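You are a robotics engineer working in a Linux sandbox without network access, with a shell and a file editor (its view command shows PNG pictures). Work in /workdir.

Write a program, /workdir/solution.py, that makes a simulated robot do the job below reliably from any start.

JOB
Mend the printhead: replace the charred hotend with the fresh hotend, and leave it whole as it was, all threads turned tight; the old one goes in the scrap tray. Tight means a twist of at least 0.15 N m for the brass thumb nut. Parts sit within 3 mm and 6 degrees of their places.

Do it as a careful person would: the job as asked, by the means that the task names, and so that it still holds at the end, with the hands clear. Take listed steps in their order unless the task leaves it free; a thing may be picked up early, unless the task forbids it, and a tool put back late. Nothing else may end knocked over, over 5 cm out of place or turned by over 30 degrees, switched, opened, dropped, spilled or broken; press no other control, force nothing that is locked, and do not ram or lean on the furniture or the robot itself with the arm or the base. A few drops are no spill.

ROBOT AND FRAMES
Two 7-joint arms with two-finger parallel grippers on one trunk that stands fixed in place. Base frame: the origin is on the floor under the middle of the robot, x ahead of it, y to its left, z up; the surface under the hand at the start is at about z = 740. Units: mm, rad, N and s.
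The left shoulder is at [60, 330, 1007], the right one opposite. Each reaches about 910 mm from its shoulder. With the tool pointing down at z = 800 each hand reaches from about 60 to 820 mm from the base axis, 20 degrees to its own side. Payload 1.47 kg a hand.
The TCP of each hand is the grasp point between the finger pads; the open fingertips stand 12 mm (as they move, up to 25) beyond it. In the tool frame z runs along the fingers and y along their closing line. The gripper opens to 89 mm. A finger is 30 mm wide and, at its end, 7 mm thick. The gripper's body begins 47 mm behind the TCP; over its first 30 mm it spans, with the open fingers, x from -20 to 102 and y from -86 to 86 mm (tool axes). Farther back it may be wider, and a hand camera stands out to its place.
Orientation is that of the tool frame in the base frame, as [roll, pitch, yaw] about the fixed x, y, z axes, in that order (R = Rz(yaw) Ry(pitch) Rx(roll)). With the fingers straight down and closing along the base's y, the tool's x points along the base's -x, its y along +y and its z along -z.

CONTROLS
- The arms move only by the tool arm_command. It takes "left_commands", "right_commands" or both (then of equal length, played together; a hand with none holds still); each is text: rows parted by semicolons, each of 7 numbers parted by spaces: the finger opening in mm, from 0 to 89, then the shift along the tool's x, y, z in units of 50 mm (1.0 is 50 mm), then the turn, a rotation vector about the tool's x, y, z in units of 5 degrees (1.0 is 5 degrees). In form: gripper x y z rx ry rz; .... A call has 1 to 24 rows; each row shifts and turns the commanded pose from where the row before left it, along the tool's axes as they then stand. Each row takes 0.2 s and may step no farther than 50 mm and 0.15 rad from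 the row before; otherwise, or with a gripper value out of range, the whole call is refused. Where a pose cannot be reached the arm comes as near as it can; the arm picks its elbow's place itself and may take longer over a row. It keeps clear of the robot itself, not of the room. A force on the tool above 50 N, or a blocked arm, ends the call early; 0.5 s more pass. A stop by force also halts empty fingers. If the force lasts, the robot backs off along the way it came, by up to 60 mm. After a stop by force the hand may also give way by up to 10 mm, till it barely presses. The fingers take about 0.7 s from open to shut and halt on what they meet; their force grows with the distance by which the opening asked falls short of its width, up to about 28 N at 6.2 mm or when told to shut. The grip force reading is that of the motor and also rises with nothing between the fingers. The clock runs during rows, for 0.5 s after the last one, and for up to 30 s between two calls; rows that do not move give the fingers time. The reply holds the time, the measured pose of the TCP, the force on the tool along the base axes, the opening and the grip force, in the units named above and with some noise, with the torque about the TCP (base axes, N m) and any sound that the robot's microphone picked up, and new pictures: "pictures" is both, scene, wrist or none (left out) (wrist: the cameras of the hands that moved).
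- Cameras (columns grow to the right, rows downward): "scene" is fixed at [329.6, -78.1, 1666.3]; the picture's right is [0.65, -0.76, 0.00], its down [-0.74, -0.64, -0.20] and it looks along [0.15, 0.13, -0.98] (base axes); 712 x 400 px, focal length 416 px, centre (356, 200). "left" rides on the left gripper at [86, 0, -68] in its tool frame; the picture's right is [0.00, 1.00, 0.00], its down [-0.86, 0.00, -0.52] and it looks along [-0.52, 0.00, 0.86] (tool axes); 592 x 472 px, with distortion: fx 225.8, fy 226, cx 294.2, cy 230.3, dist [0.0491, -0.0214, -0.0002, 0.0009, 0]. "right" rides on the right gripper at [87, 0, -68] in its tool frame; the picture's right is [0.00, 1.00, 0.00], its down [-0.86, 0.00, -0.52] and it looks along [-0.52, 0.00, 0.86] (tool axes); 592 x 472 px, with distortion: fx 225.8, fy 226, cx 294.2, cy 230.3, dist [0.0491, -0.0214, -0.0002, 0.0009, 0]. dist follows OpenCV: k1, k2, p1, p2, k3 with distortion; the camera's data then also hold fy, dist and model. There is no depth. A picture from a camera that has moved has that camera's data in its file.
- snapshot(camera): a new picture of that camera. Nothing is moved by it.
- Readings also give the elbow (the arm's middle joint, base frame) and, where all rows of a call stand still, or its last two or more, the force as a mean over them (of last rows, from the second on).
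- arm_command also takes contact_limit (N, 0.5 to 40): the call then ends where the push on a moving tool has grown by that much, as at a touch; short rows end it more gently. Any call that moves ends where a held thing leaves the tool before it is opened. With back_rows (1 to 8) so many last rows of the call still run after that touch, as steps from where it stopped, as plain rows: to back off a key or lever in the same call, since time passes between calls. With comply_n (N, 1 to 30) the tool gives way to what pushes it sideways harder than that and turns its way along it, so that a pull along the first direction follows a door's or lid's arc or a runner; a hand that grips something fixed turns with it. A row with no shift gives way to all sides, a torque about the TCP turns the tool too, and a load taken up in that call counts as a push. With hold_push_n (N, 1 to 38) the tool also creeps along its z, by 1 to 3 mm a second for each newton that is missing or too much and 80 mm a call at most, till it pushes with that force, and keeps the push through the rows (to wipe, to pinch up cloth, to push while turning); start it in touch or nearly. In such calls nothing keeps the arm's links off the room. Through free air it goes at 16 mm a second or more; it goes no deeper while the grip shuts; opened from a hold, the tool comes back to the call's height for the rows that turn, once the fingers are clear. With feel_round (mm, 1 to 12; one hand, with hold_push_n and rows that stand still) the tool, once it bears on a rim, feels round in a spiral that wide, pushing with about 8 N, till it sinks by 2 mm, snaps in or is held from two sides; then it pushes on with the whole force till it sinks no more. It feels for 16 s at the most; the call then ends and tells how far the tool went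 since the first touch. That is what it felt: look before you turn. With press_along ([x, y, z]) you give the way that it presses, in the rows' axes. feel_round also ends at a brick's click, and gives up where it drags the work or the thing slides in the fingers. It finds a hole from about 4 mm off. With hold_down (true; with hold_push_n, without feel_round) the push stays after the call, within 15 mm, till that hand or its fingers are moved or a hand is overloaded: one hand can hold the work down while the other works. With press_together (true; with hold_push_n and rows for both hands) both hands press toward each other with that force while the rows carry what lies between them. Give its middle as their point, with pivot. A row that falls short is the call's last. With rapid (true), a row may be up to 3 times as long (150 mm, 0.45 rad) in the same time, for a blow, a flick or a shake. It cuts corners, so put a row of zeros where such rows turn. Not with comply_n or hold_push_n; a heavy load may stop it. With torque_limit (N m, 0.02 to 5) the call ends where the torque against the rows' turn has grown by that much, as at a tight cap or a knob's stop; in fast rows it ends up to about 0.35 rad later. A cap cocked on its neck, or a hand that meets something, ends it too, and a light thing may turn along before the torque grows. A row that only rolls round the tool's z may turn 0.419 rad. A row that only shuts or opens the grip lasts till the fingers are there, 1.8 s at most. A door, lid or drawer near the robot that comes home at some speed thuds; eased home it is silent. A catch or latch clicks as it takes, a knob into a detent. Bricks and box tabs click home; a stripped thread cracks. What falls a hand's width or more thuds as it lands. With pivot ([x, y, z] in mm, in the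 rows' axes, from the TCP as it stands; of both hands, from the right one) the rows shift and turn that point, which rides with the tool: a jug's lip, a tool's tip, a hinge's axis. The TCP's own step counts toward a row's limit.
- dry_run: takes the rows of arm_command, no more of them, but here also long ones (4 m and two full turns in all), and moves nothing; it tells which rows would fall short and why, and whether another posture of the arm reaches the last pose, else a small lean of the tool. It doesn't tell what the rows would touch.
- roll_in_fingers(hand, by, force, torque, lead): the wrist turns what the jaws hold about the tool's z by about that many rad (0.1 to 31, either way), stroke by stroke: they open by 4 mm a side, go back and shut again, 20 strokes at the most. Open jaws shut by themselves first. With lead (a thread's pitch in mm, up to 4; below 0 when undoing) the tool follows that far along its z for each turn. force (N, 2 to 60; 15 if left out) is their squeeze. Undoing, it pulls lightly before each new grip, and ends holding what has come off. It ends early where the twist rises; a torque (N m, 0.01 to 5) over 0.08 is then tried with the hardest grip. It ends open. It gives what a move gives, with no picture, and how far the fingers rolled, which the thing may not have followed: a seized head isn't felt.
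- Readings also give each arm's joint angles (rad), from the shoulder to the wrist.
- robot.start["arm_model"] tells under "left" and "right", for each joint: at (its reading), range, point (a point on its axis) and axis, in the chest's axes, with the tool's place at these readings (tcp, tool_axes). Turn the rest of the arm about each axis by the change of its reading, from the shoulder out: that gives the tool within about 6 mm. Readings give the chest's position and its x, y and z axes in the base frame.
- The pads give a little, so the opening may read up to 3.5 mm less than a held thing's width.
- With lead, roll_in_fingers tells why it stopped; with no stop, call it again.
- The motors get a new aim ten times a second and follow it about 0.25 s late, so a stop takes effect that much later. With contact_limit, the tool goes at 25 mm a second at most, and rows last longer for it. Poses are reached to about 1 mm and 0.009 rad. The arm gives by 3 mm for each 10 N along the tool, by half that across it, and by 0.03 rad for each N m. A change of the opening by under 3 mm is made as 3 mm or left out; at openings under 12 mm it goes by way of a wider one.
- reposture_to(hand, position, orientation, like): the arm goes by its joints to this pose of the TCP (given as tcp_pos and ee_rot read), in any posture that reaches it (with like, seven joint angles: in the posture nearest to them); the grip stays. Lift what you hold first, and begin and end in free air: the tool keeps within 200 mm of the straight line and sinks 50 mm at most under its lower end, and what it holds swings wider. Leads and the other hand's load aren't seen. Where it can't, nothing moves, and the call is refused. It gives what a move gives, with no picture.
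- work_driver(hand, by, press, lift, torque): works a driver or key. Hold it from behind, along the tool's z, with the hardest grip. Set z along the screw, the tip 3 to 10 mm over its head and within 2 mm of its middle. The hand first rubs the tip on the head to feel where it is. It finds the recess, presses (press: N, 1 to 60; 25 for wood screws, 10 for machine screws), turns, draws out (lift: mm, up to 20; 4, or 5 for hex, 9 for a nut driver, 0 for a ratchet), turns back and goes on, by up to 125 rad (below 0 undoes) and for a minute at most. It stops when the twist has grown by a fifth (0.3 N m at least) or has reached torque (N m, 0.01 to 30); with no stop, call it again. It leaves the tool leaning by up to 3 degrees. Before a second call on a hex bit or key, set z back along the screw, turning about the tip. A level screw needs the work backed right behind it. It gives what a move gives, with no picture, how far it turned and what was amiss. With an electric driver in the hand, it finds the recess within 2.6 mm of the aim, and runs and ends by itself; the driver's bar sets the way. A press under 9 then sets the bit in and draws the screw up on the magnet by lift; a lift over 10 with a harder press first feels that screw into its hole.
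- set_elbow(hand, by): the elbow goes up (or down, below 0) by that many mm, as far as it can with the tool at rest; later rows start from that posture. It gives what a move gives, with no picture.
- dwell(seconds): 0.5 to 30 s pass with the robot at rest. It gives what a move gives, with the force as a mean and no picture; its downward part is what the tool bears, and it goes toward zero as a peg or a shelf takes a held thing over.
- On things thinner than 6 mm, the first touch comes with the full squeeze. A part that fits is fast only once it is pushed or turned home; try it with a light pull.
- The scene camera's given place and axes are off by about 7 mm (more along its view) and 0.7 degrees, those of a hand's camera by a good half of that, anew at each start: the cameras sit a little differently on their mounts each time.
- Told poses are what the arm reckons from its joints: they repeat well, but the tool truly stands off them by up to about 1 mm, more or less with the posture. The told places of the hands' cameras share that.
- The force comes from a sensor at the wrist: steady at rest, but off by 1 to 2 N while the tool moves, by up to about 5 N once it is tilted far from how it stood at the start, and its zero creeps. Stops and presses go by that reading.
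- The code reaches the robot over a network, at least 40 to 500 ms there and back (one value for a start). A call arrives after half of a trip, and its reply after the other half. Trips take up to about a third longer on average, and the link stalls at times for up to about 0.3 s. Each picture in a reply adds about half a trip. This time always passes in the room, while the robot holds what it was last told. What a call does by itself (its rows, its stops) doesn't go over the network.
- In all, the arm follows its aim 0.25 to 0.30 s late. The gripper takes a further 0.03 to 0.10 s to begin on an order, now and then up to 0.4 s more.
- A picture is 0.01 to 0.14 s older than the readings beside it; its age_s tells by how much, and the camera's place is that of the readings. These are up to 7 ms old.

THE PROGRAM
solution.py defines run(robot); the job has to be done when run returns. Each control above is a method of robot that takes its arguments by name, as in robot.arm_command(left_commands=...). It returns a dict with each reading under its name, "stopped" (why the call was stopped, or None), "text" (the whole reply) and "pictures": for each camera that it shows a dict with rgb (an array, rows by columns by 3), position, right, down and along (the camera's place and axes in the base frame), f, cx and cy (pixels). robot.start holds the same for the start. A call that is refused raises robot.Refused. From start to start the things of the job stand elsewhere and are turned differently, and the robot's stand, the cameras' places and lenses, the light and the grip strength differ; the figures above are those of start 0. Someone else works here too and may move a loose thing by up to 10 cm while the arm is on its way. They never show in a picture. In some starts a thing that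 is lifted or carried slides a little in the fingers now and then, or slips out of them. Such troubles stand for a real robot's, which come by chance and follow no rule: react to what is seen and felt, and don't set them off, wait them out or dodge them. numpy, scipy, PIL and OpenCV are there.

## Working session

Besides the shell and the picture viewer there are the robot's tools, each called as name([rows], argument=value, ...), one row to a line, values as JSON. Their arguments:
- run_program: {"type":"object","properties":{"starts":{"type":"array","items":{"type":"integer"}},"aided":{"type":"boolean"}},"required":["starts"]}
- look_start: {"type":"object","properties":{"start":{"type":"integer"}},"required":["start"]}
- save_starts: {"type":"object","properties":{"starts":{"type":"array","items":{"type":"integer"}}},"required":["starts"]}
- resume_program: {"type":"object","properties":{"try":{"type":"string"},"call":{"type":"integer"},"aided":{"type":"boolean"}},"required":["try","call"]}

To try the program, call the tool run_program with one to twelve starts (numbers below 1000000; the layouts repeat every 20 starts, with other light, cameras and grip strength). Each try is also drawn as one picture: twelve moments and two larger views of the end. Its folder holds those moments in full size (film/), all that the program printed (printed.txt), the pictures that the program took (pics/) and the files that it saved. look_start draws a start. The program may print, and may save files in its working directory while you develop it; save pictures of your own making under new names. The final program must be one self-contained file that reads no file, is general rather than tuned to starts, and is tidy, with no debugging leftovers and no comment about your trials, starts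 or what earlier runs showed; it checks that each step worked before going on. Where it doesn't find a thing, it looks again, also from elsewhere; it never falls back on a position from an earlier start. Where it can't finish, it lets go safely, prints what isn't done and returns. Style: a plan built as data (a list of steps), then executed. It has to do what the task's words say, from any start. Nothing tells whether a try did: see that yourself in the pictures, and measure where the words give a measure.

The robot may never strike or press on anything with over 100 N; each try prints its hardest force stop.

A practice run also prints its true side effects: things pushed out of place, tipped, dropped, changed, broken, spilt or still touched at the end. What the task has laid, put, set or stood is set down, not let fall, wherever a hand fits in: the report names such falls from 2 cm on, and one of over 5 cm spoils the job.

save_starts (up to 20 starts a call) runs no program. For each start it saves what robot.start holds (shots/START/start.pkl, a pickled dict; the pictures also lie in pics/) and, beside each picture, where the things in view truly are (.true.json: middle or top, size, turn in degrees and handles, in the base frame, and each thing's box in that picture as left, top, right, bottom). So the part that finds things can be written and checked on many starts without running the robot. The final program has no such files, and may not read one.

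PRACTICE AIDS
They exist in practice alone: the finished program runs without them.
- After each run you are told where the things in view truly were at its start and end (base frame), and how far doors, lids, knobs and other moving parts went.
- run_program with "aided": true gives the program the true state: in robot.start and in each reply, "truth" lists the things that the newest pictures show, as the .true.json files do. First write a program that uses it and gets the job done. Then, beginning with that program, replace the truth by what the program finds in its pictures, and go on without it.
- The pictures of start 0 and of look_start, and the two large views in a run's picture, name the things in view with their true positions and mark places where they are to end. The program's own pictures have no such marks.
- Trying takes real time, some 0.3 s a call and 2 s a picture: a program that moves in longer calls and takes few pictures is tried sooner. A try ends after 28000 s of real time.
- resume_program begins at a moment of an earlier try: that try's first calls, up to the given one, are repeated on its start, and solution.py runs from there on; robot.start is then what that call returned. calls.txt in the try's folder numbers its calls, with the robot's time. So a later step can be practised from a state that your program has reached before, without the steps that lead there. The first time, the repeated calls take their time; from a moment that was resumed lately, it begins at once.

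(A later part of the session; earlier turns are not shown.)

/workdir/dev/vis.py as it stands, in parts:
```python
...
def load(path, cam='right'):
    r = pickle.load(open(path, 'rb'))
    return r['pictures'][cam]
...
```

run_program(starts=[41,45,47,50,51,53,54,56,58,59,40,44])

```text
start 41: the program ran to its end; ended at 1119 s after 610 calls; force stops 0; side effects: none; picture: runs/021_start41/film.png
truly, at the start (base frame, mm): fresh hotend middle [443.0, -117.0, 760.0], turned -15.0 degrees; hotend clamp middle [490.0, 20.0, 783.0], turned -90.0 degrees; brass thumb nut middle [490.0, 47.0, 797.0], turned -90.0 degrees; brass thumb nut middle [490.0, -7.0, 797.0], turned -90.0 degrees; charred hotend middle [466.0, 20.0, 776.0], turned -90.0 degrees; scrap top [490.0, 210.0, 753.0], turned -90.0 degrees; scrap tray middle [490.0, 210.0, 761.0], turned -90.0 degrees; printhead carriage middle [490.0, 20.0, 776.0], turned -90.0 degrees; printhead leaflet middle [799.0, 33.0, 873.0], turned -92.0 degrees; printhead service board middle [490.0, 20.0, 752.0], turned -90.0 degrees
truly, at the end (base frame, mm): fresh hotend middle [465.0, 20.0, 776.0], turned -90.0 degrees; hotend clamp middle [490.0, 20.0, 783.0], turned 90.0 degrees; brass thumb nut middle [490.0, 47.0, 797.0], turned -89.0 degrees; brass thumb nut middle [490.0, -7.0, 797.0], turned 93.0 degrees; charred hotend middle [468.0, 237.0, 764.0], turned -96.0 degrees; scrap top [490.0, 210.0, 753.0], turned -90.0 degrees; scrap tray middle [490.0, 210.0, 761.0], turned -90.0 degrees; printhead carriage middle [490.0, 20.0, 776.0], turned -90.0 degrees; printhead service board middle [490.0, 20.0, 752.0], turned -90.0 degrees
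lay the charred hotend in the scrap tray: the charred hotend slipped out of the fingers
lay the charred hotend in the scrap tray: the fingers do not get round the charred hotend
lay the charred hotend in the scrap tray: the fingers do not get round the charred hotend
seat the fresh hotend: the fresh hotend slipped out of the fingers
screw the left thumb nut on tight: the left thumb nut slipped out of the fingers
The printhead is mended.

start 45: the program ran to its end; ended at 1025 s after 509 calls; force stops 0; side effects: none; picture: runs/021_start45/film.png
truly, at the start (base frame, mm): fresh hotend middle [470.0, -183.0, 760.0], turned -179.0 degrees; hotend clamp middle [490.0, 20.0, 783.0], turned -90.0 degrees; brass thumb nut middle [490.0, 47.0, 797.0], turned -90.0 degrees; brass thumb nut middle [490.0, -7.0, 797.0], turned -90.0 degrees; charred hotend middle [466.0, 20.0, 776.0], turned -90.0 degrees; scrap top [490.0, 210.0, 753.0], turned -90.0 degrees; printhead carriage middle [490.0, 20.0, 776.0], turned -90.0 degrees; printhead service board middle [490.0, 20.0, 752.0], turned -90.0 degrees; scrap tray middle [490.0, 210.0, 761.0], turned -90.0 degrees; printhead leaflet middle [755.0, 20.0, 873.0], turned -90.0 degrees
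truly, at the end (base frame, mm): fresh hotend middle [465.0, 20.0, 776.0], turned -89.0 degrees; hotend clamp middle [489.0, 19.0, 783.0], turned 90.0 degrees; brass thumb nut middle [490.0, 47.0, 797.0], turned 102.0 degrees; brass thumb nut middle [490.0, -7.0, 797.0], turned 92.0 degrees; charred hotend middle [492.0, 210.0, 764.0], turned -90.0 degrees; scrap top [490.0, 210.0, 753.0], turned -90.0 degrees; scrap tray middle [490.0, 210.0, 761.0], turned -90.0 degrees; printhead carriage middle [490.0, 20.0, 776.0], turned -90.0 degrees; printhead service board middle [490.0, 20.0, 752.0], turned -90.0 degrees
seat the fresh hotend: the fingers do not get round the fresh hotend
The printhead is mended.

start 47: the program ran to its end; ended at 890 s after 462 calls; force stops 0; side effects: none; picture: runs/021_start47/film.png
truly, at the start (base frame, mm): fresh hotend middle [660.0, -223.0, 760.0], turned 126.0 degrees; hotend clamp middle [640.0, -30.0, 783.0], turned -90.0 degrees; brass thumb nut middle [640.0, -3.0, 797.0], turned -90.0 degrees; brass thumb nut middle [640.0, -57.0, 797.0], turned -90.0 degrees; charred hotend middle [616.0, -30.0, 776.0], turned -90.0 degrees; scrap top [640.0, 160.0, 753.0], turned -90.0 degrees; scrap tray middle [640.0, 160.0, 761.0], turned -90.0 degrees; printhead carriage middle [640.0, -30.0, 776.0], turned -90.0 degrees; printhead service board middle [640.0, -30.0, 752.0], turned -90.0 degrees
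truly, at the end (base frame, mm): fresh hotend middle [616.0, -30.0, 776.0], turned -91.0 degrees; hotend clamp middle [640.0, -30.0, 783.0], turned 90.0 degrees; brass thumb nut middle [640.0, -3.0, 797.0], turned 162.0 degrees; brass thumb nut middle [640.0, -57.0, 797.0], turned 115.0 degrees; charred hotend middle [644.0, 159.0, 764.0], turned -90.0 degrees; scrap top [640.0, 160.0, 753.0], turned -90.0 degrees; scrap tray middle [640.0, 160.0, 761.0], turned -90.0 degrees
The printhead is mended.

start 50: the program ran to its end; ended at 758 s after 461 calls; force stops 0; side effects: none; picture: runs/021_start50/film.png
truly, at the start (base frame, mm): fresh hotend middle [485.0, -173.0, 760.0], turned -99.0 degrees; hotend clamp middle [440.0, 70.0, 783.0], turned -90.0 degrees; brass thumb nut middle [440.0, 97.0, 797.0], turned -90.0 degrees; brass thumb nut middle [440.0, 43.0, 797.0], turned -90.0 degrees; charred hotend middle [416.0, 70.0, 776.0], turned -90.0 degrees; scrap top [440.0, 260.0, 753.0], turned -90.0 degrees; printhead carriage middle [440.0, 70.0, 776.0], turned -90.0 degrees; printhead service board middle [440.0, 70.0, 752.0], turned -90.0 degrees; scrap tray middle [440.0, 260.0, 761.0], turned -90.0 degrees; printhead leaflet middle [705.0, 70.0, 873.0], turned -90.0 degrees
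truly, at the end (base frame, mm): fresh hotend middle [416.0, 70.0, 776.0], turned -90.0 degrees; hotend clamp middle [440.0, 70.0, 783.0], turned 90.0 degrees; brass thumb nut middle [440.0, 97.0, 797.0], turned 166.0 degrees; brass thumb nut middle [440.0, 43.0, 797.0], turned 88.0 degrees; charred hotend middle [440.0, 259.0, 764.0], turned -90.0 degrees; scrap top [440.0, 260.0, 753.0], turned -90.0 degrees; scrap tray middle [440.0, 260.0, 761.0], turned -90.0 degrees; printhead carriage middle [440.0, 70.0, 776.0], turned -90.0 degrees; printhead service board middle [440.0, 70.0, 752.0], turned -90.0 degrees
The printhead is mended.

start 51: the program ran to its end; ended at 844 s after 490 calls; force stops 0; side effects: none; picture: runs/021_start51/film.png
truly, at the start (base frame, mm): fresh hotend middle [400.0, -151.0, 760.0], turned 80.0 degrees; hotend clamp middle [490.0, -30.0, 783.0], turned -90.0 degrees; brass thumb nut middle [490.0, -3.0, 797.0], turned -90.0 degrees; brass thumb nut middle [490.0, -57.0, 797.0], turned -90.0 degrees; charred hotend middle [466.0, -30.0, 776.0], turned -90.0 degrees; scrap top [490.0, 160.0, 753.0], turned -90.0 degrees; printhead carriage middle [490.0, -30.0, 776.0], turned -90.0 degrees; scrap tray middle [490.0, 160.0, 761.0], turned -90.0 degrees; printhead service board middle [490.0, -30.0, 752.0], turned -90.0 degrees; printhead leaflet middle [797.0, 12.0, 873.0], turned -90.0 degrees
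truly, at the end (base frame, mm): fresh hotend middle [466.0, -30.0, 776.0], turned -90.0 degrees; hotend clamp middle [490.0, -30.0, 783.0], turned 89.0 degrees; brass thumb nut middle [490.0, -3.0, 797.0], turned 106.0 degrees; brass thumb nut middle [490.0, -57.0, 797.0], turned 114.0 degrees; charred hotend middle [492.0, 158.0, 764.0], turned -91.0 degrees; scrap top [490.0, 160.0, 753.0], turned -90.0 degrees; scrap tray middle [490.0, 160.0, 761.0], turned -90.0 degrees; printhead carriage middle [490.0, -30.0, 776.0], turned -90.0 degrees; printhead service board middle [490.0, -30.0, 752.0], turned -90.0 degrees
The printhead is mended.

start 53: the program ran to its end; ended at 971 s after 476 calls; force stops 0; side effects: none; picture: runs/021_start53/film.png
truly, at the start (base frame, mm): fresh hotend middle [470.0, -280.0, 760.0], turned -133.0 degrees; hotend clamp middle [490.0, -30.0, 783.0], turned -90.0 degrees; brass thumb nut middle [490.0, -3.0, 797.0], turned -90.0 degrees; brass thumb nut middle [490.0, -57.0, 797.0], turned -90.0 degrees; charred hotend middle [466.0, -30.0, 776.0], turned -90.0 degrees; scrap top [490.0, 160.0, 753.0], turned -90.0 degrees; scrap tray middle [490.0, 160.0, 761.0], turned -90.0 degrees; printhead carriage middle [490.0, -30.0, 776.0], turned -90.0 degrees; printhead service board middle [490.0, -30.0, 752.0], turned -90.0 degrees; printhead leaflet middle [755.0, -30.0, 873.0], turned -90.0 degrees
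truly, at the end (base frame, mm): fresh hotend middle [467.0, -29.0, 776.0], turned -90.0 degrees; hotend clamp middle [490.0, -30.0, 783.0], turned 90.0 degrees; brass thumb nut middle [490.0, -3.0, 797.0], turned 104.0 degrees; brass thumb nut middle [490.0, -57.0, 797.0], turned 108.0 degrees; charred hotend middle [492.0, 160.0, 764.0], turned -91.0 degrees; scrap top [490.0, 160.0, 753.0], turned -90.0 degrees; scrap tray middle [490.0, 160.0, 761.0], turned -90.0 degrees; printhead carriage middle [490.0, -30.0, 776.0], turned -90.0 degrees; printhead service board middle [490.0, -30.0, 752.0], turned -90.0 degrees
The printhead is mended.

start 54: the program ran to its end; ended at 894 s after 507 calls; force stops 0; side effects: none; picture: runs/021_start54/film.png
truly, at the start (base frame, mm): fresh hotend middle [596.0, -259.0, 760.0], turned 90.0 degrees; hotend clamp middle [640.0, -30.0, 783.0], turned -90.0 degrees; brass thumb nut middle [640.0, -3.0, 797.0], turned -90.0 degrees; brass thumb nut middle [640.0, -57.0, 797.0], turned -90.0 degrees; charred hotend middle [616.0, -30.0, 776.0], turned -90.0 degrees; scrap top [640.0, 160.0, 753.0], turned -90.0 degrees; scrap tray middle [640.0, 160.0, 761.0], turned -90.0 degrees; printhead carriage middle [640.0, -30.0, 776.0], turned -90.0 degrees; printhead service board middle [640.0, -30.0, 752.0], turned -90.0 degrees
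truly, at the end (base frame, mm): fresh hotend middle [616.0, -29.0, 776.0], turned -90.0 degrees; hotend clamp middle [640.0, -30.0, 783.0], turned 90.0 degrees; brass thumb nut middle [640.0, -3.0, 797.0], turned 163.0 degrees; brass thumb nut middle [640.0, -57.0, 797.0], turned 157.0 degrees; charred hotend middle [640.0, 159.0, 764.0], turned -91.0 degrees; scrap top [640.0, 160.0, 753.0], turned -90.0 degrees; scrap tray middle [640.0, 160.0, 761.0], turned -90.0 degrees
The printhead is mended.

start 56: the program ran to its end; ended at 783 s after 476 calls; force stops 0; side effects: none; picture: runs/021_start56/film.png
truly, at the start (base frame, mm): fresh hotend middle [589.0, -303.0, 760.0], turned -78.0 degrees; hotend clamp middle [590.0, -80.0, 783.0], turned -90.0 degrees; brass thumb nut middle [590.0, -53.0, 797.0], turned -90.0 degrees; brass thumb nut middle [590.0, -107.0, 797.0], turned -90.0 degrees; charred hotend middle [566.0, -80.0, 776.0], turned -90.0 degrees; scrap top [590.0, 110.0, 753.0], turned -90.0 degrees; scrap tray middle [590.0, 110.0, 761.0], turned -90.0 degrees; printhead carriage middle [590.0, -80.0, 776.0], turned -90.0 degrees; printhead service board middle [590.0, -80.0, 752.0], turned -90.0 degrees
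truly, at the end (base frame, mm): fresh hotend middle [566.0, -81.0, 776.0], turned -90.0 degrees; hotend clamp middle [589.0, -81.0, 783.0], turned 91.0 degrees; brass thumb nut middle [590.0, -54.0, 797.0], turned 175.0 degrees; brass thumb nut middle [590.0, -108.0, 797.0], turned 116.0 degrees; charred hotend middle [592.0, 110.0, 764.0], turned -90.0 degrees; scrap top [590.0, 110.0, 753.0], turned -90.0 degrees; scrap tray middle [590.0, 110.0, 761.0], turned -90.0 degrees; printhead carriage middle [590.0, -81.0, 776.0], turned -90.0 degrees; printhead service board middle [590.0, -80.0, 752.0], turned -90.0 degrees
The printhead is mended.

start 58: the program ran to its end; ended at 759 s after 448 calls; force stops 0; side effects: none; picture: runs/021_start58/film.png
truly, at the start (base frame, mm): fresh hotend middle [526.0, -171.0, 760.0], turned -86.0 degrees; hotend clamp middle [540.0, 70.0, 783.0], turned -90.0 degrees; brass thumb nut middle [540.0, 97.0, 797.0], turned -90.0 degrees; brass thumb nut middle [540.0, 43.0, 797.0], turned -90.0 degrees; charred hotend middle [516.0, 70.0, 776.0], turned -90.0 degrees; scrap top [540.0, 260.0, 753.0], turned -90.0 degrees; scrap tray middle [540.0, 260.0, 761.0], turned -90.0 degrees; printhead carriage middle [540.0, 70.0, 776.0], turned -90.0 degrees; printhead service board middle [540.0, 70.0, 752.0], turned -90.0 degrees; printhead leaflet middle [849.0, 43.0, 873.0], turned -90.0 degrees
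truly, at the end (base frame, mm): fresh hotend middle [516.0, 69.0, 776.0], turned -90.0 degrees; hotend clamp middle [540.0, 69.0, 783.0], turned 90.0 degrees; brass thumb nut middle [540.0, 96.0, 797.0], turned 163.0 degrees; brass thumb nut middle [540.0, 42.0, 797.0], turned 112.0 degrees; charred hotend middle [541.0, 259.0, 764.0], turned -90.0 degrees; scrap top [540.0, 260.0, 753.0], turned -90.0 degrees; scrap tray middle [540.0, 260.0, 761.0], turned -90.0 degrees; printhead carriage middle [540.0, 69.0, 776.0], turned -90.0 degrees; printhead service board middle [540.0, 70.0, 752.0], turned -90.0 degrees
The printhead is mended.

start 59: the program ran to its end; ended at 1118 s after 530 calls; force stops 0; side effects: none; picture: runs/021_start59/film.png
truly, at the start (base frame, mm): fresh hotend middle [550.0, -236.0, 760.0], turned 95.0 degrees; hotend clamp middle [590.0, -30.0, 783.0], turned -90.0 degrees; brass thumb nut middle [590.0, -3.0, 797.0], turned -90.0 degrees; brass thumb nut middle [590.0, -57.0, 797.0], turned -90.0 degrees; charred hotend middle [566.0, -30.0, 776.0], turned -90.0 degrees; scrap top [590.0, 160.0, 753.0], turned -90.0 degrees; scrap tray middle [590.0, 160.0, 761.0], turned -90.0 degrees; printhead carriage middle [590.0, -30.0, 776.0], turned -90.0 degrees; printhead service board middle [590.0, -30.0, 752.0], turned -90.0 degrees
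truly, at the end (base frame, mm): fresh hotend middle [566.0, -30.0, 776.0], turned -90.0 degrees; hotend clamp middle [589.0, -30.0, 783.0], turned 90.0 degrees; brass thumb nut middle [590.0, -3.0, 797.0], turned 162.0 degrees; brass thumb nut middle [590.0, -57.0, 797.0], turned 113.0 degrees; charred hotend middle [591.0, 160.0, 764.0], turned -90.0 degrees; scrap top [590.0, 160.0, 753.0], turned -90.0 degrees; scrap tray middle [590.0, 160.0, 761.0], turned -90.0 degrees
seat the fresh hotend: the fresh hotend slipped out of the fingers
The printhead is mended.

start 40: the program ran to its end; ended at 999 s after 505 calls; force stops 0; side effects: none; picture: runs/021_start40/film.png
truly, at the start (base frame, mm): fresh hotend middle [492.0, -155.0, 760.0], turned -132.0 degrees; hotend clamp middle [540.0, 20.0, 783.0], turned -90.0 degrees; brass thumb nut middle [540.0, 47.0, 797.0], turned -90.0 degrees; brass thumb nut middle [540.0, -7.0, 797.0], turned -90.0 degrees; charred hotend middle [516.0, 20.0, 776.0], turned -90.0 degrees; scrap top [540.0, 210.0, 753.0], turned -90.0 degrees; scrap tray middle [540.0, 210.0, 761.0], turned -90.0 degrees; printhead carriage middle [540.0, 20.0, 776.0], turned -90.0 degrees; printhead service board middle [540.0, 20.0, 752.0], turned -90.0 degrees
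truly, at the end (base frame, mm): fresh hotend middle [517.0, 21.0, 776.0], turned -90.0 degrees; hotend clamp middle [540.0, 21.0, 783.0], turned 90.0 degrees; brass thumb nut middle [540.0, 47.0, 797.0], turned 162.0 degrees; brass thumb nut middle [540.0, -7.0, 797.0], turned -23.0 degrees; charred hotend middle [543.0, 210.0, 764.0], turned -89.0 degrees; scrap top [540.0, 210.0, 753.0], turned -90.0 degrees; scrap tray middle [540.0, 210.0, 761.0], turned -90.0 degrees
screw the right thumb nut on tight: the fingers did not get the right thumb nut
The printhead is mended.

start 44: the program ran to its end; ended at 832 s after 452 calls; force stops 0; side effects: none; picture: runs/021_start44/film.png
truly, at the start (base frame, mm): fresh hotend middle [551.0, -218.0, 760.0], turned 135.0 degrees; hotend clamp middle [540.0, 20.0, 783.0], turned -90.0 degrees; brass thumb nut middle [540.0, 47.0, 797.0], turned -90.0 degrees; brass thumb nut middle [540.0, -7.0, 797.0], turned -90.0 degrees; charred hotend middle [516.0, 20.0, 776.0], turned -90.0 degrees; scrap top [540.0, 210.0, 753.0], turned -90.0 degrees; scrap tray middle [540.0, 210.0, 761.0], turned -90.0 degrees; printhead carriage middle [540.0, 20.0, 776.0], turned -90.0 degrees; printhead service board middle [540.0, 20.0, 752.0], turned -90.0 degrees
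truly, at the end (base frame, mm): fresh hotend middle [516.0, 20.0, 776.0], turned -90.0 degrees; hotend clamp middle [540.0, 20.0, 783.0], turned 90.0 degrees; brass thumb nut middle [540.0, 47.0, 797.0], turned 175.0 degrees; brass thumb nut middle [540.0, -7.0, 797.0], turned 116.0 degrees; charred hotend middle [543.0, 211.0, 764.0], turned -91.0 degrees; scrap top [540.0, 210.0, 753.0], turned -90.0 degrees; scrap tray middle [540.0, 210.0, 761.0], turned -90.0 degrees
The printhead is mended.
```

```bash
cd /workdir/runs; ls -d 02*; for d in 021_start*; do echo "== $d: $(grep -E '^# (twist|top)' $d/log.txt | sed 's/^# //; s/thumb nut/nut/; s/ True//' | tr '\n' '|')"; done; echo; cat 021_start41/printed.txt; grep -E '^# (TROUBLE|LOCATED|grip|STEP|set down)' 021_start41/log.txt | cut -c1-170
```

```text
020_start6
021_start40
021_start41
021_start44
021_start45
021_start47
021_start50
021_start51
021_start53
021_start54
021_start56
021_start58
021_start59
== 021_start40: top left nut 0.86|top right nut -0.6|top fresh hotend 0.3|top clamp -0.1|twist 0.24 14|top left nut -0.2|twist 0.28 14|top right nut 0.3|
== 021_start41: top left nut 1.16|top right nut -0.1|top fresh hotend -0.1|top clamp -0.2|twist 0.25 14|top left nut 0.1|twist 0.28 14|top right nut 0.1|
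== 021_start44: top left nut 0.86|top right nut -0.1|top fresh hotend -0.1|top clamp -0.1|twist 0.33 14|top left nut 0.0|twist 0.24 14|top right nut -0.1|
== 021_start45: top left nut 0.76|top right nut -0.1|top fresh hotend -0.1|top clamp -0.1|twist 0.25 14|top left nut 0.0|twist 0.27 14|top right nut 0.2|
== 021_start47: top left nut 1.16|top right nut -0.1|top fresh hotend -0.2|top clamp -0.1|twist 0.28 14|top left nut -0.3|twist 0.24 14|top right nut 0.2|
== 021_start50: top left nut 0.86|top right nut 0.2|top fresh hotend 0.0|top clamp 0.2|twist 0.28 14|top left nut -0.2|twist 0.28 14|top right nut 0.0|
== 021_start51: top left nut 1.16|top right nut -0.6|top fresh hotend 0.3|top clamp 0.2|twist 0.3 14|top left nut 0.3|twist 0.27 14|top right nut 0.2|
== 021_start53: top left nut 0.56|top right nut 0.1|top fresh hotend -0.1|top clamp 0.2|twist 0.24 14|top left nut 0.0|twist 0.28 14|top right nut -0.2|
== 021_start54: top left nut -0.24|top right nut 0.9|top fresh hotend 0.4|top clamp 0.4|twist 0.27 14|top left nut 0.7|twist 0.24 14|top right nut 0.5|
== 021_start56: top left nut 0.66|top right nut 0.2|top fresh hotend -0.3|top clamp 1.0|twist 0.28 14|top left nut 1.0|twist 0.25 14|top right nut 0.0|
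== 021_start58: top left nut 0.86|top right nut -0.2|top fresh hotend -0.1|top clamp 0.1|twist 0.28 14|top left nut -0.1|twist 0.23 14|top right nut -0.3|
== 021_start59: top left nut 0.96|top right nut 0.1|top fresh hotend 0.1|top clamp 0.0|twist 0.26 14|top left nut 0.1|twist 0.23 14|top right nut 0.0|

lay the charred hotend in the scrap tray: the charred hotend slipped out of the fingers
lay the charred hotend in the scrap tray: the fingers do not get round the charred hotend
lay the charred hotend in the scrap tray: the fingers do not get round the charred hotend
seat the fresh hotend: the fresh hotend slipped out of the fingers
screw the left thumb nut on tight: the left thumb nut slipped out of the fingers
The printhead is mended.
# STEP 0 clear the right hand after call 0 t 0.0
# STEP 1 clear the left hand after call 2 t 3.3
# STEP 2 find the printhead with the left hand after call 4 t 7.6
# STEP 3 clear the left hand after call 23 t 40.2
# STEP 4 find the printhead with the right hand after call 25 t 44.6
# STEP 5 take off the right thumb nut after call 40 t 73.9
# grip [2. 0. 0.] -180.0 [25.   5.6  0.   1.   0. ] cost -2.999 clear 3.393
# set down True 2.615
# STEP 6 clear the right hand after call 86 t 165.9
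# STEP 7 take off the left thumb nut after call 89 t 169.8
# grip [2. 0. 0.] -180.0 [25.   5.6  0.   1.   0. ] cost -2.999 clear 3.393
# set down True 0.915
# STEP 8 take off the clamp after call 135 t 267.1
# grip [0. 0. 0.] -180.0 [69.   2.3  0.   1.   0. ] cost -2.999 clear 20.7
# set down True -0.502
# STEP 9 lay the charred hotend in the scrap tray after call 154 t 296.1
# grip [-28.  -0.   0.] -180.0 [16.   6.6  0.   1.   0. ] cost -3.0 clear 9.4
# TROUBLE the charred hotend slipped out of the fingers
# LOCATED char [-51.27 123.06  10.85] az 4 tilt 2 rating 1.52 None
# grip [-20.  -0.   0.] -176.0 [22.   7.   2.8  0.   0. ] cost 2.073 clear 4.0
# TROUBLE the fingers do not get round the charred hotend
# LOCATED char [-51.29 123.19  11.15] az 3 tilt 2 rating 1.522 None
# grip [-10.   0.   0.] 3.0 [22.   7.   2.3  0.   0. ] cost 3.807 clear 4.0
# TROUBLE the fingers do not get round the charred hotend
# LOCATED clamp [-97.9   84.99   7.52] az -90 tilt 1 rating 2.583 None
# grip [0. 0. 0.] 90.0 [15.   4.5  2.   0.   0. ] cost -0.735 clear 2.5
# set down True -0.102
# LOCATED char [-51.07 123.19  10.96] az 3 tilt 3 rating 1.53 None
# grip [-33.  -0.   0.] -177.0 [16.   6.6  0.7  1.   0. ] cost -1.919 clear 4.4
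# set down True -0.348
# LOCATED char [-21.5  217.13  15.34] az -6 tilt 1 rating 1.624 None
# grip [-37.   0.  -0.] -6.0 [16.  6.  3.  0.  0.] cost 11.086 clear 8.488
# STEP 10 clear the left hand after call 280 t 511.7
# STEP 11 seat the fresh hotend after call 282 t 521.3
# LOCATED fresh [ -45.81 -136.98   11.06] az 75 tilt 2 rating 2.113 None
# grip [-28.  -0.   0.] -105.0 [16.   6.6  0.   1.   0. ] cost -2.296 clear 4.4
# TROUBLE the fresh hotend slipped out of the fingers
# LOCATED fresh [ -46.89 -139.91   10.78] az 74 tilt 2 rating 2.118 None
# grip [-28.  -0.   0.] -106.0 [16.   6.6  0.   1.   0. ] cost -2.059 clear 4.4
# STEP 12 clear the right hand after call 345 t 641.9
# STEP 13 put the clamp back after call 348 t 647.8
# LOCATED clamp [-97.61  -9.08   7.55] az -90 tilt 0 rating 2.57 None
# grip [0. 0. 0.] 0.0 [69.   2.3  0.   1.   0. ] cost -2.988 clear 4.7
# STEP 14 screw the left thumb nut on tight after call 395 t 727.8
# LOCATED nut [ 0.44 82.57  6.96] az 3 tilt 5 rating 2.043 None
# grip [2. 0. 0.] 0.0 [25.   5.6  0.   1.   0. ] cost -2.95 clear 3.4
# TROUBLE the left thumb nut slipped out of the fingers
# LOCATED nut [-0.38 83.01  7.27] az -35 tilt 8 rating 2.053 None
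# grip [2. 0. 0.] -90.0 [25.   5.6  0.   1.   0. ] cost -2.974 clear 3.4
# STEP 15 clear the left hand after call 514 t 936.5
# STEP 16 screw the right thumb nut on tight after call 516 t 940.1
# LOCATED nut [  1.   -83.96   7.6 ] az 30 tilt 6 rating 2.071 None
# grip [2. 0. 0.] 1.0 [25.   5.6  0.   1.   0. ] cost -2.968 clear 3.4
# STEP 17 clear the right hand after call 608 t 1114.3
```

View /workdir/runs/021_start41/film.png

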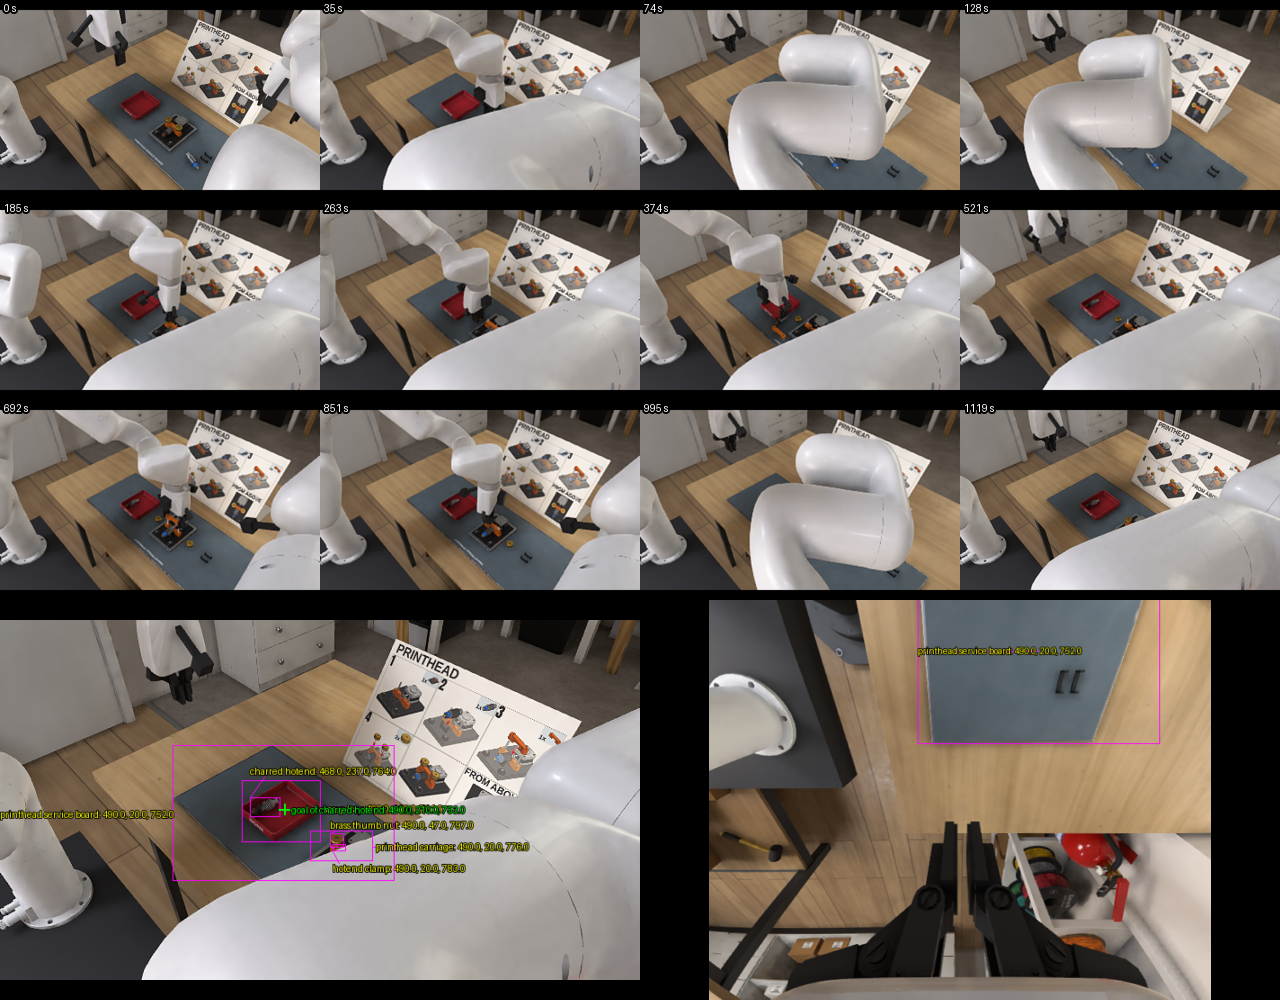

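```bash
cd /workdir; python3 - <<'E'
import json,glob
f=sorted(glob.glob('shots/0/pics/*scene.true.json')+glob.glob('shots/0/*scene*.true.json'))
print(f)
for t in json.load(open(f[0])) if isinstance(json.load(open(f[0])),list) else json.load(open(f[0])).values():
    print(t)
E
cd runs; cat 021_start*/log.txt | grep -oiE '(heard|sound|crack|thud|click)[^|]{0,60}' | sort | uniq -c | sort -rn | head; cd ../dev; grep -n "period" parts/*.py; cat ed.py; cat env.py | head -60
```

```text
['shots/0/pics/000_scene.true.json']
0.0
[{'name': 'fresh hotend', 'centre': [492.0, -155.0, 760.0], 'size': [22.0, 70.0, 22.0], 'yaw': -132.0, 'tilt': 0, 'foot_top_z': [749.0, 771.0], 'box': [416, 240, 449, 252]}, {'name': 'hotend clamp', 'centre': [540.0, 20.0, 783.0], 'size': [69.0, 15.0, 14.0], 'yaw': -90.0, 'tilt': 0, 'foot_top_z': [776.0, 790.0], 'box': [376, 167, 392, 184]}, {'name': 'brass thumb nut', 'centre': [540.0, 47.0, 797.0], 'size': [25.0, 25.0, 14.0], 'yaw': -90.0, 'tilt': 0, 'foot_top_z': [790.0, 804.0], 'box': [370, 159, 382, 171]}, {'name': 'brass thumb nut', 'centre': [540.0, -7.0, 797.0], 'size': [25.0, 25.0, 14.0], 'yaw': -90.0, 'tilt': 0, 'foot_top_z': [790.0, 804.0], 'box': [389, 175, 402, 188]}, {'name': 'charred hotend', 'centre': [516.0, 20.0, 776.0], 'size': [22.0, 70.0, 22.0], 'yaw': -90.0, 'tilt': 0, 'foot_top_z': [765.0, 787.0], 'box': [367, 171, 390, 197]}, {'name': 'scrap', 'top': [540.0, 210.0, 753.0], 'size': [104.0, 124.0], 'yaw': -90.0}, {'name': 'scrap tray', 'centre': [540.0, 210.0, 761.0], 'size': [110.0, 130.0, 25.0], 'yaw': -90.0, 'tilt': 0, 'foot_top_z': [749.0, 774.0], 'box': [284, 89, 355, 160]}, {'name': 'printhead carriage', 'centre': [540.0, 20.0, 776.0], 'size': [96.0, 132.0, 54.0], 'yaw': -90.0, 'tilt': 0, 'foot_top_z': [749.0, 803.0], 'box':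 [349, 143, 420, 214]}, {'name': 'printhead service board', 'centre': [540.0, 20.0, 752.0], 'size': [780.0, 280.0, 24.0], 'yaw': -90.0, 'tilt': 0, 'foot_top_z': [740.0, 764.0], 'box': [216, 34, 527, 348]}, {'name': 'printhead leaflet', 'centre': [805.0, 20.0, 873.0], 'size': [420.0, 193.0, 265.0], 'yaw': -90.0, 'tilt': 0, 'foot_top_z': [740.0, 1005.0], 'box': [362, 0, 612, 183]}]
parts/p1_view.py:9:def wrap(angle, period=2 * np.pi):
parts/p1_view.py:10:    return (angle + period / 2) % period - period / 2
parts/p3_hand.py:85:    def facing(self, yaw, period=2 * np.pi):
parts/p3_hand.py:86:        """The yaw like `yaw`, give or take whole periods, that suits the wrist best."""
parts/p3_hand.py:89:        return float(np.clip(middle + wrap(yaw - middle, period), low, high))
parts/p4_parts.py:60:        return hand.facing(hand.yaw + hand.carriage.yaw + self.seat.yaw - hand.held_pose().yaw, self.period)
parts/p4_parts.py:77:    rest_height, footprint, period = NUT_HEIGHT / 2, (56.0, 42.0), np.pi / 2
parts/p4_parts.py:123:    rest_height, footprint, period = CLAMP_HEIGHT / 2, (38.0, 108.0), np.pi
parts/p4_parts.py:148:    rest_height, footprint, period = SINK_RADIUS, (104.0, 56.0), 2 * np.pi
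def sub(p, a, b, new):
    p='/workdir/dev/'+p; s=open(p).read(); i=s.index(a); j=s.index(b,i) if b else len(s)
    open(p,'w').write(s[:i]+new+s[j:])
def rep(p, old, new):
    p='/workdir/dev/'+p; s=open(p).read(); assert s.count(old)==1,(old,s.count(old)); open(p,'w').write(s.replace(old,new))
import sys, glob, pickle, json, time, numpy as np, cv2
from scipy.spatial.transform import Rotation as Rot
from scipy.optimize import least_squares, minimize
from scipy import ndimage
from PIL import Image
sys.path.insert(0, '/workdir/dev')
def note(*a): pass
from collections import namedtuple
from vis import zoom, save
for _f in sorted(glob.glob('/workdir/dev/parts/p[012]*.py')): exec(open(_f).read())
np.set_printoptions(precision=2, suppress=True, linewidth=180)
S12 = [1, 3, 5, 6, 7, 8, 9, 10, 11, 15, 16, 17]
def rep(s, n, run='006'): return pickle.load(open(f'/workdir/runs/{run}_start{s}/{n}.pkl', 'rb'))
def pic(s, n, run='006'): return list(rep(s, n, run)['pictures'].values())[0]
def car(s): return pickle.load(open(f'/workdir/runs/006_start{s}/c.pkl', 'rb'))
def pics(run):
    return sorted(glob.glob(f'/workdir/runs/{run}/pics/*.png'))
def loadpic(f):
    d=json.load(open(f[:-4]+'.json')); d['rgb']=np.array(Image.open(f).convert('RGB')); return d
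def state(run,index=-1):
    L=[eval(l) for l in open(f'/workdir/runs/{run}/states.txt')]
    return L[-1] if index==-1 else [s for s in L if s['index']==index][0]
def vw(run,n):
    d=pickle.load(open(f'/workdir/runs/{run}/v{n:03d}.pkl','rb')); d['view']=View(d['pic'],d.get('mount')); d['frame']=d.get('carriage') and Frame(*d['carriage']); return d
def looks(run): return [int(f[-7:-4]) for f in sorted(glob.glob(f'/workdir/runs/{run}/v*.pkl'))]
def crop(v, c, half=45, step=0.4, image=None):
    ray=c-v.position; z=ray/np.linalg.norm(ray); x=np.cross(z,[0,0,1.]); x/=np.linalg.norm(x); y=np.cross(z,x)
    g=np.arange(-half,half,step); P=c+g[None,:,None]*x+g[:,None,None]*y
    def to(p):
        r=p-v.position; r=r/(r@z)[:,None]*np.linalg.norm(ray); return (np.c_[r@x,r@y]+half)/step
    im=v.sample(P,image)
    if image is not None: im=np.repeat(((im+1)*127)[...,None],3,-1)
    return np.ascontiguousarray(np.clip(im,0,255).astype(np.uint8)), to
def overlay(v, c, shape, pose, **kw):
    im,to=crop(v,c,**kw)
    if pose is not None:
        p=pose.place(shape.points); a=shape.areas@pose.axes.T; k=np.einsum('ij,ij->i',a,v.position-p)>0
        for u in to(p[k]).round().astype(int): cv2.circle(im,tuple(u.tolist()),0,(0,255,0))
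    return im
def grid(ims,n):
    ims=ims+[0*ims[0]]*(-len(ims)%n); return np.vstack([np.hstack(ims[i:i+n]) for i in range(0,len(ims),n)])
```

```bash
cd /workdir/runs; sed -n '/STEP 9/,/STEP 10/p' 021_start41/log.txt | grep -vE "look|reposture" | cut -c1-150 | awk '/#/ || /TOUCH/' | head -70; cat /tmp/b4.py
```

```text
# STEP 9 lay the charred hotend in the scrap tray after call 154 t 296.1
# carriage [-0.14 -0.4   0.  ] -0.127
# grip [-28.  -0.   0.] -180.0 [16.   6.6  0.   1.   0. ] cost -3.0 clear 9.4
# TROUBLE the charred hotend slipped out of the fingers
# sightings [[-49.0, -137.0], [-52.0, 121.0], [-125.0, 10.0], [26.0, 7.0], [26.0, -14.0], [-125.0, 47.0], [-125.0, -22.0]]
# fit [0.52 0.78 0.44 1.52]
# LOCATED char [-51.27 123.06  10.85] az 4 tilt 2 rating 1.52 None
# grip [-20.  -0.   0.] -176.0 [22.   7.   2.8  0.   0. ] cost 2.073 clear 4.0
194 360.1 l 6 g33 [419.1, 141.0, 798.8] y-176.4 j0.63 F [-0.1, 0.2, 0.9] T 0.02 o 33.1 contact_limit=3.0 TOUCH
# TROUBLE the fingers do not get round the charred hotend
# fit [0.54 0.76 0.43 1.52]
# LOCATED char [-51.29 123.19  11.15] az 3 tilt 2 rating 1.522 None
# grip [-10.   0.   0.] 3.0 [22.   7.   2.3  0.   0. ] cost 3.807 clear 4.0
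215 400.0 l 6 g33 [428.7, 143.0, 798.8] y3.0 j-2.47 F [0.1, 0.2, 1.7] T 0.02 o 32.9 contact_limit=3.0 TOUCH
# TROUBLE the fingers do not get round the charred hotend
# fit [1.01 0.79 2.58]
# LOCATED clamp [-97.9   84.99   7.52] az -90 tilt 1 rating 2.583 None
# grip [0. 0. 0.] 90.0 [15.   4.5  2.   0.   0. ] cost -0.735 clear 2.5
# free place [-98.  -8.   0.]
243 451.4 l 11 g0 [391.9, 11.9, 778.4] y90.0 j-0.47 F [0.2, 0.3, 0.5] T 0.01 o 13.6 contact_limit=3.0 TOUCH
# set down True -0.102
# fit [0.55 0.76 0.44 1.53]
# LOCATED char [-51.07 123.19  10.96] az 3 tilt 3 rating 1.53 None
# grip [-33.  -0.   0.] -177.0 [16.   6.6  0.7  1.   0. ] cost -1.919 clear 4.4
266 492.1 l 11 g0 [459.0, 206.5, 782.4] y179.8 j0.58 F [0.2, 0.0, 0.0] T 0.01 o 15.6 contact_limit=3.0 TOUCH
# set down True -0.348
# fit [0.59 0.67 0.5  1.62]
# LOCATED char [-21.5  217.13  15.34] az -6 tilt 1 rating 1.624 None
# grip [-37.   0.  -0.] -6.0 [16.  6.  3.  0.  0.] cost 11.086 clear 8.488
# STEP 10 clear the left hand after call 280 t 511.7
exec(open('/workdir/dev/env.py').read())
run=sys.argv[1]; ks=[int(k) for k in sys.argv[2].split(',')]
SH={'nut':nut_shape(),'clamp':clamp_shape(),'fresh':hotend_shape(True),'charred':hotend_shape(False)}
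LK={'nut':'brass','clamp':'orange','fresh':'blue','charred':'fins'}
ims=[]
L=[eval(l) for l in open(f'/workdir/runs/{run}/located.txt')]
for k in ks:
    e=L[k]; kind=[x for x in SH if x in e['part']][0]; pose=e['pose'] and Frame(*e['pose']); c=np.array(e['truth']['centre'] if e['truth'] else e['place'],float)
    half=25 if kind=='nut' else 55
    a=[];b=[];cc=[]
    for n in e['looks']:
        d=vw(run,n); v=d['view']
        a.append(crop(v,c,half=half,step=half/110)[0]); b.append(overlay(v,c,SH[kind],pose,half=half,step=half/110)); cc.append(crop(v,c,half=half,step=half/110,image=evidence(v,d['frame'],LK[kind],[]))[0])
    ims+=a+[b[0],cc[0]]
save(grid([i[:220,:220] for i in ims],6))
```

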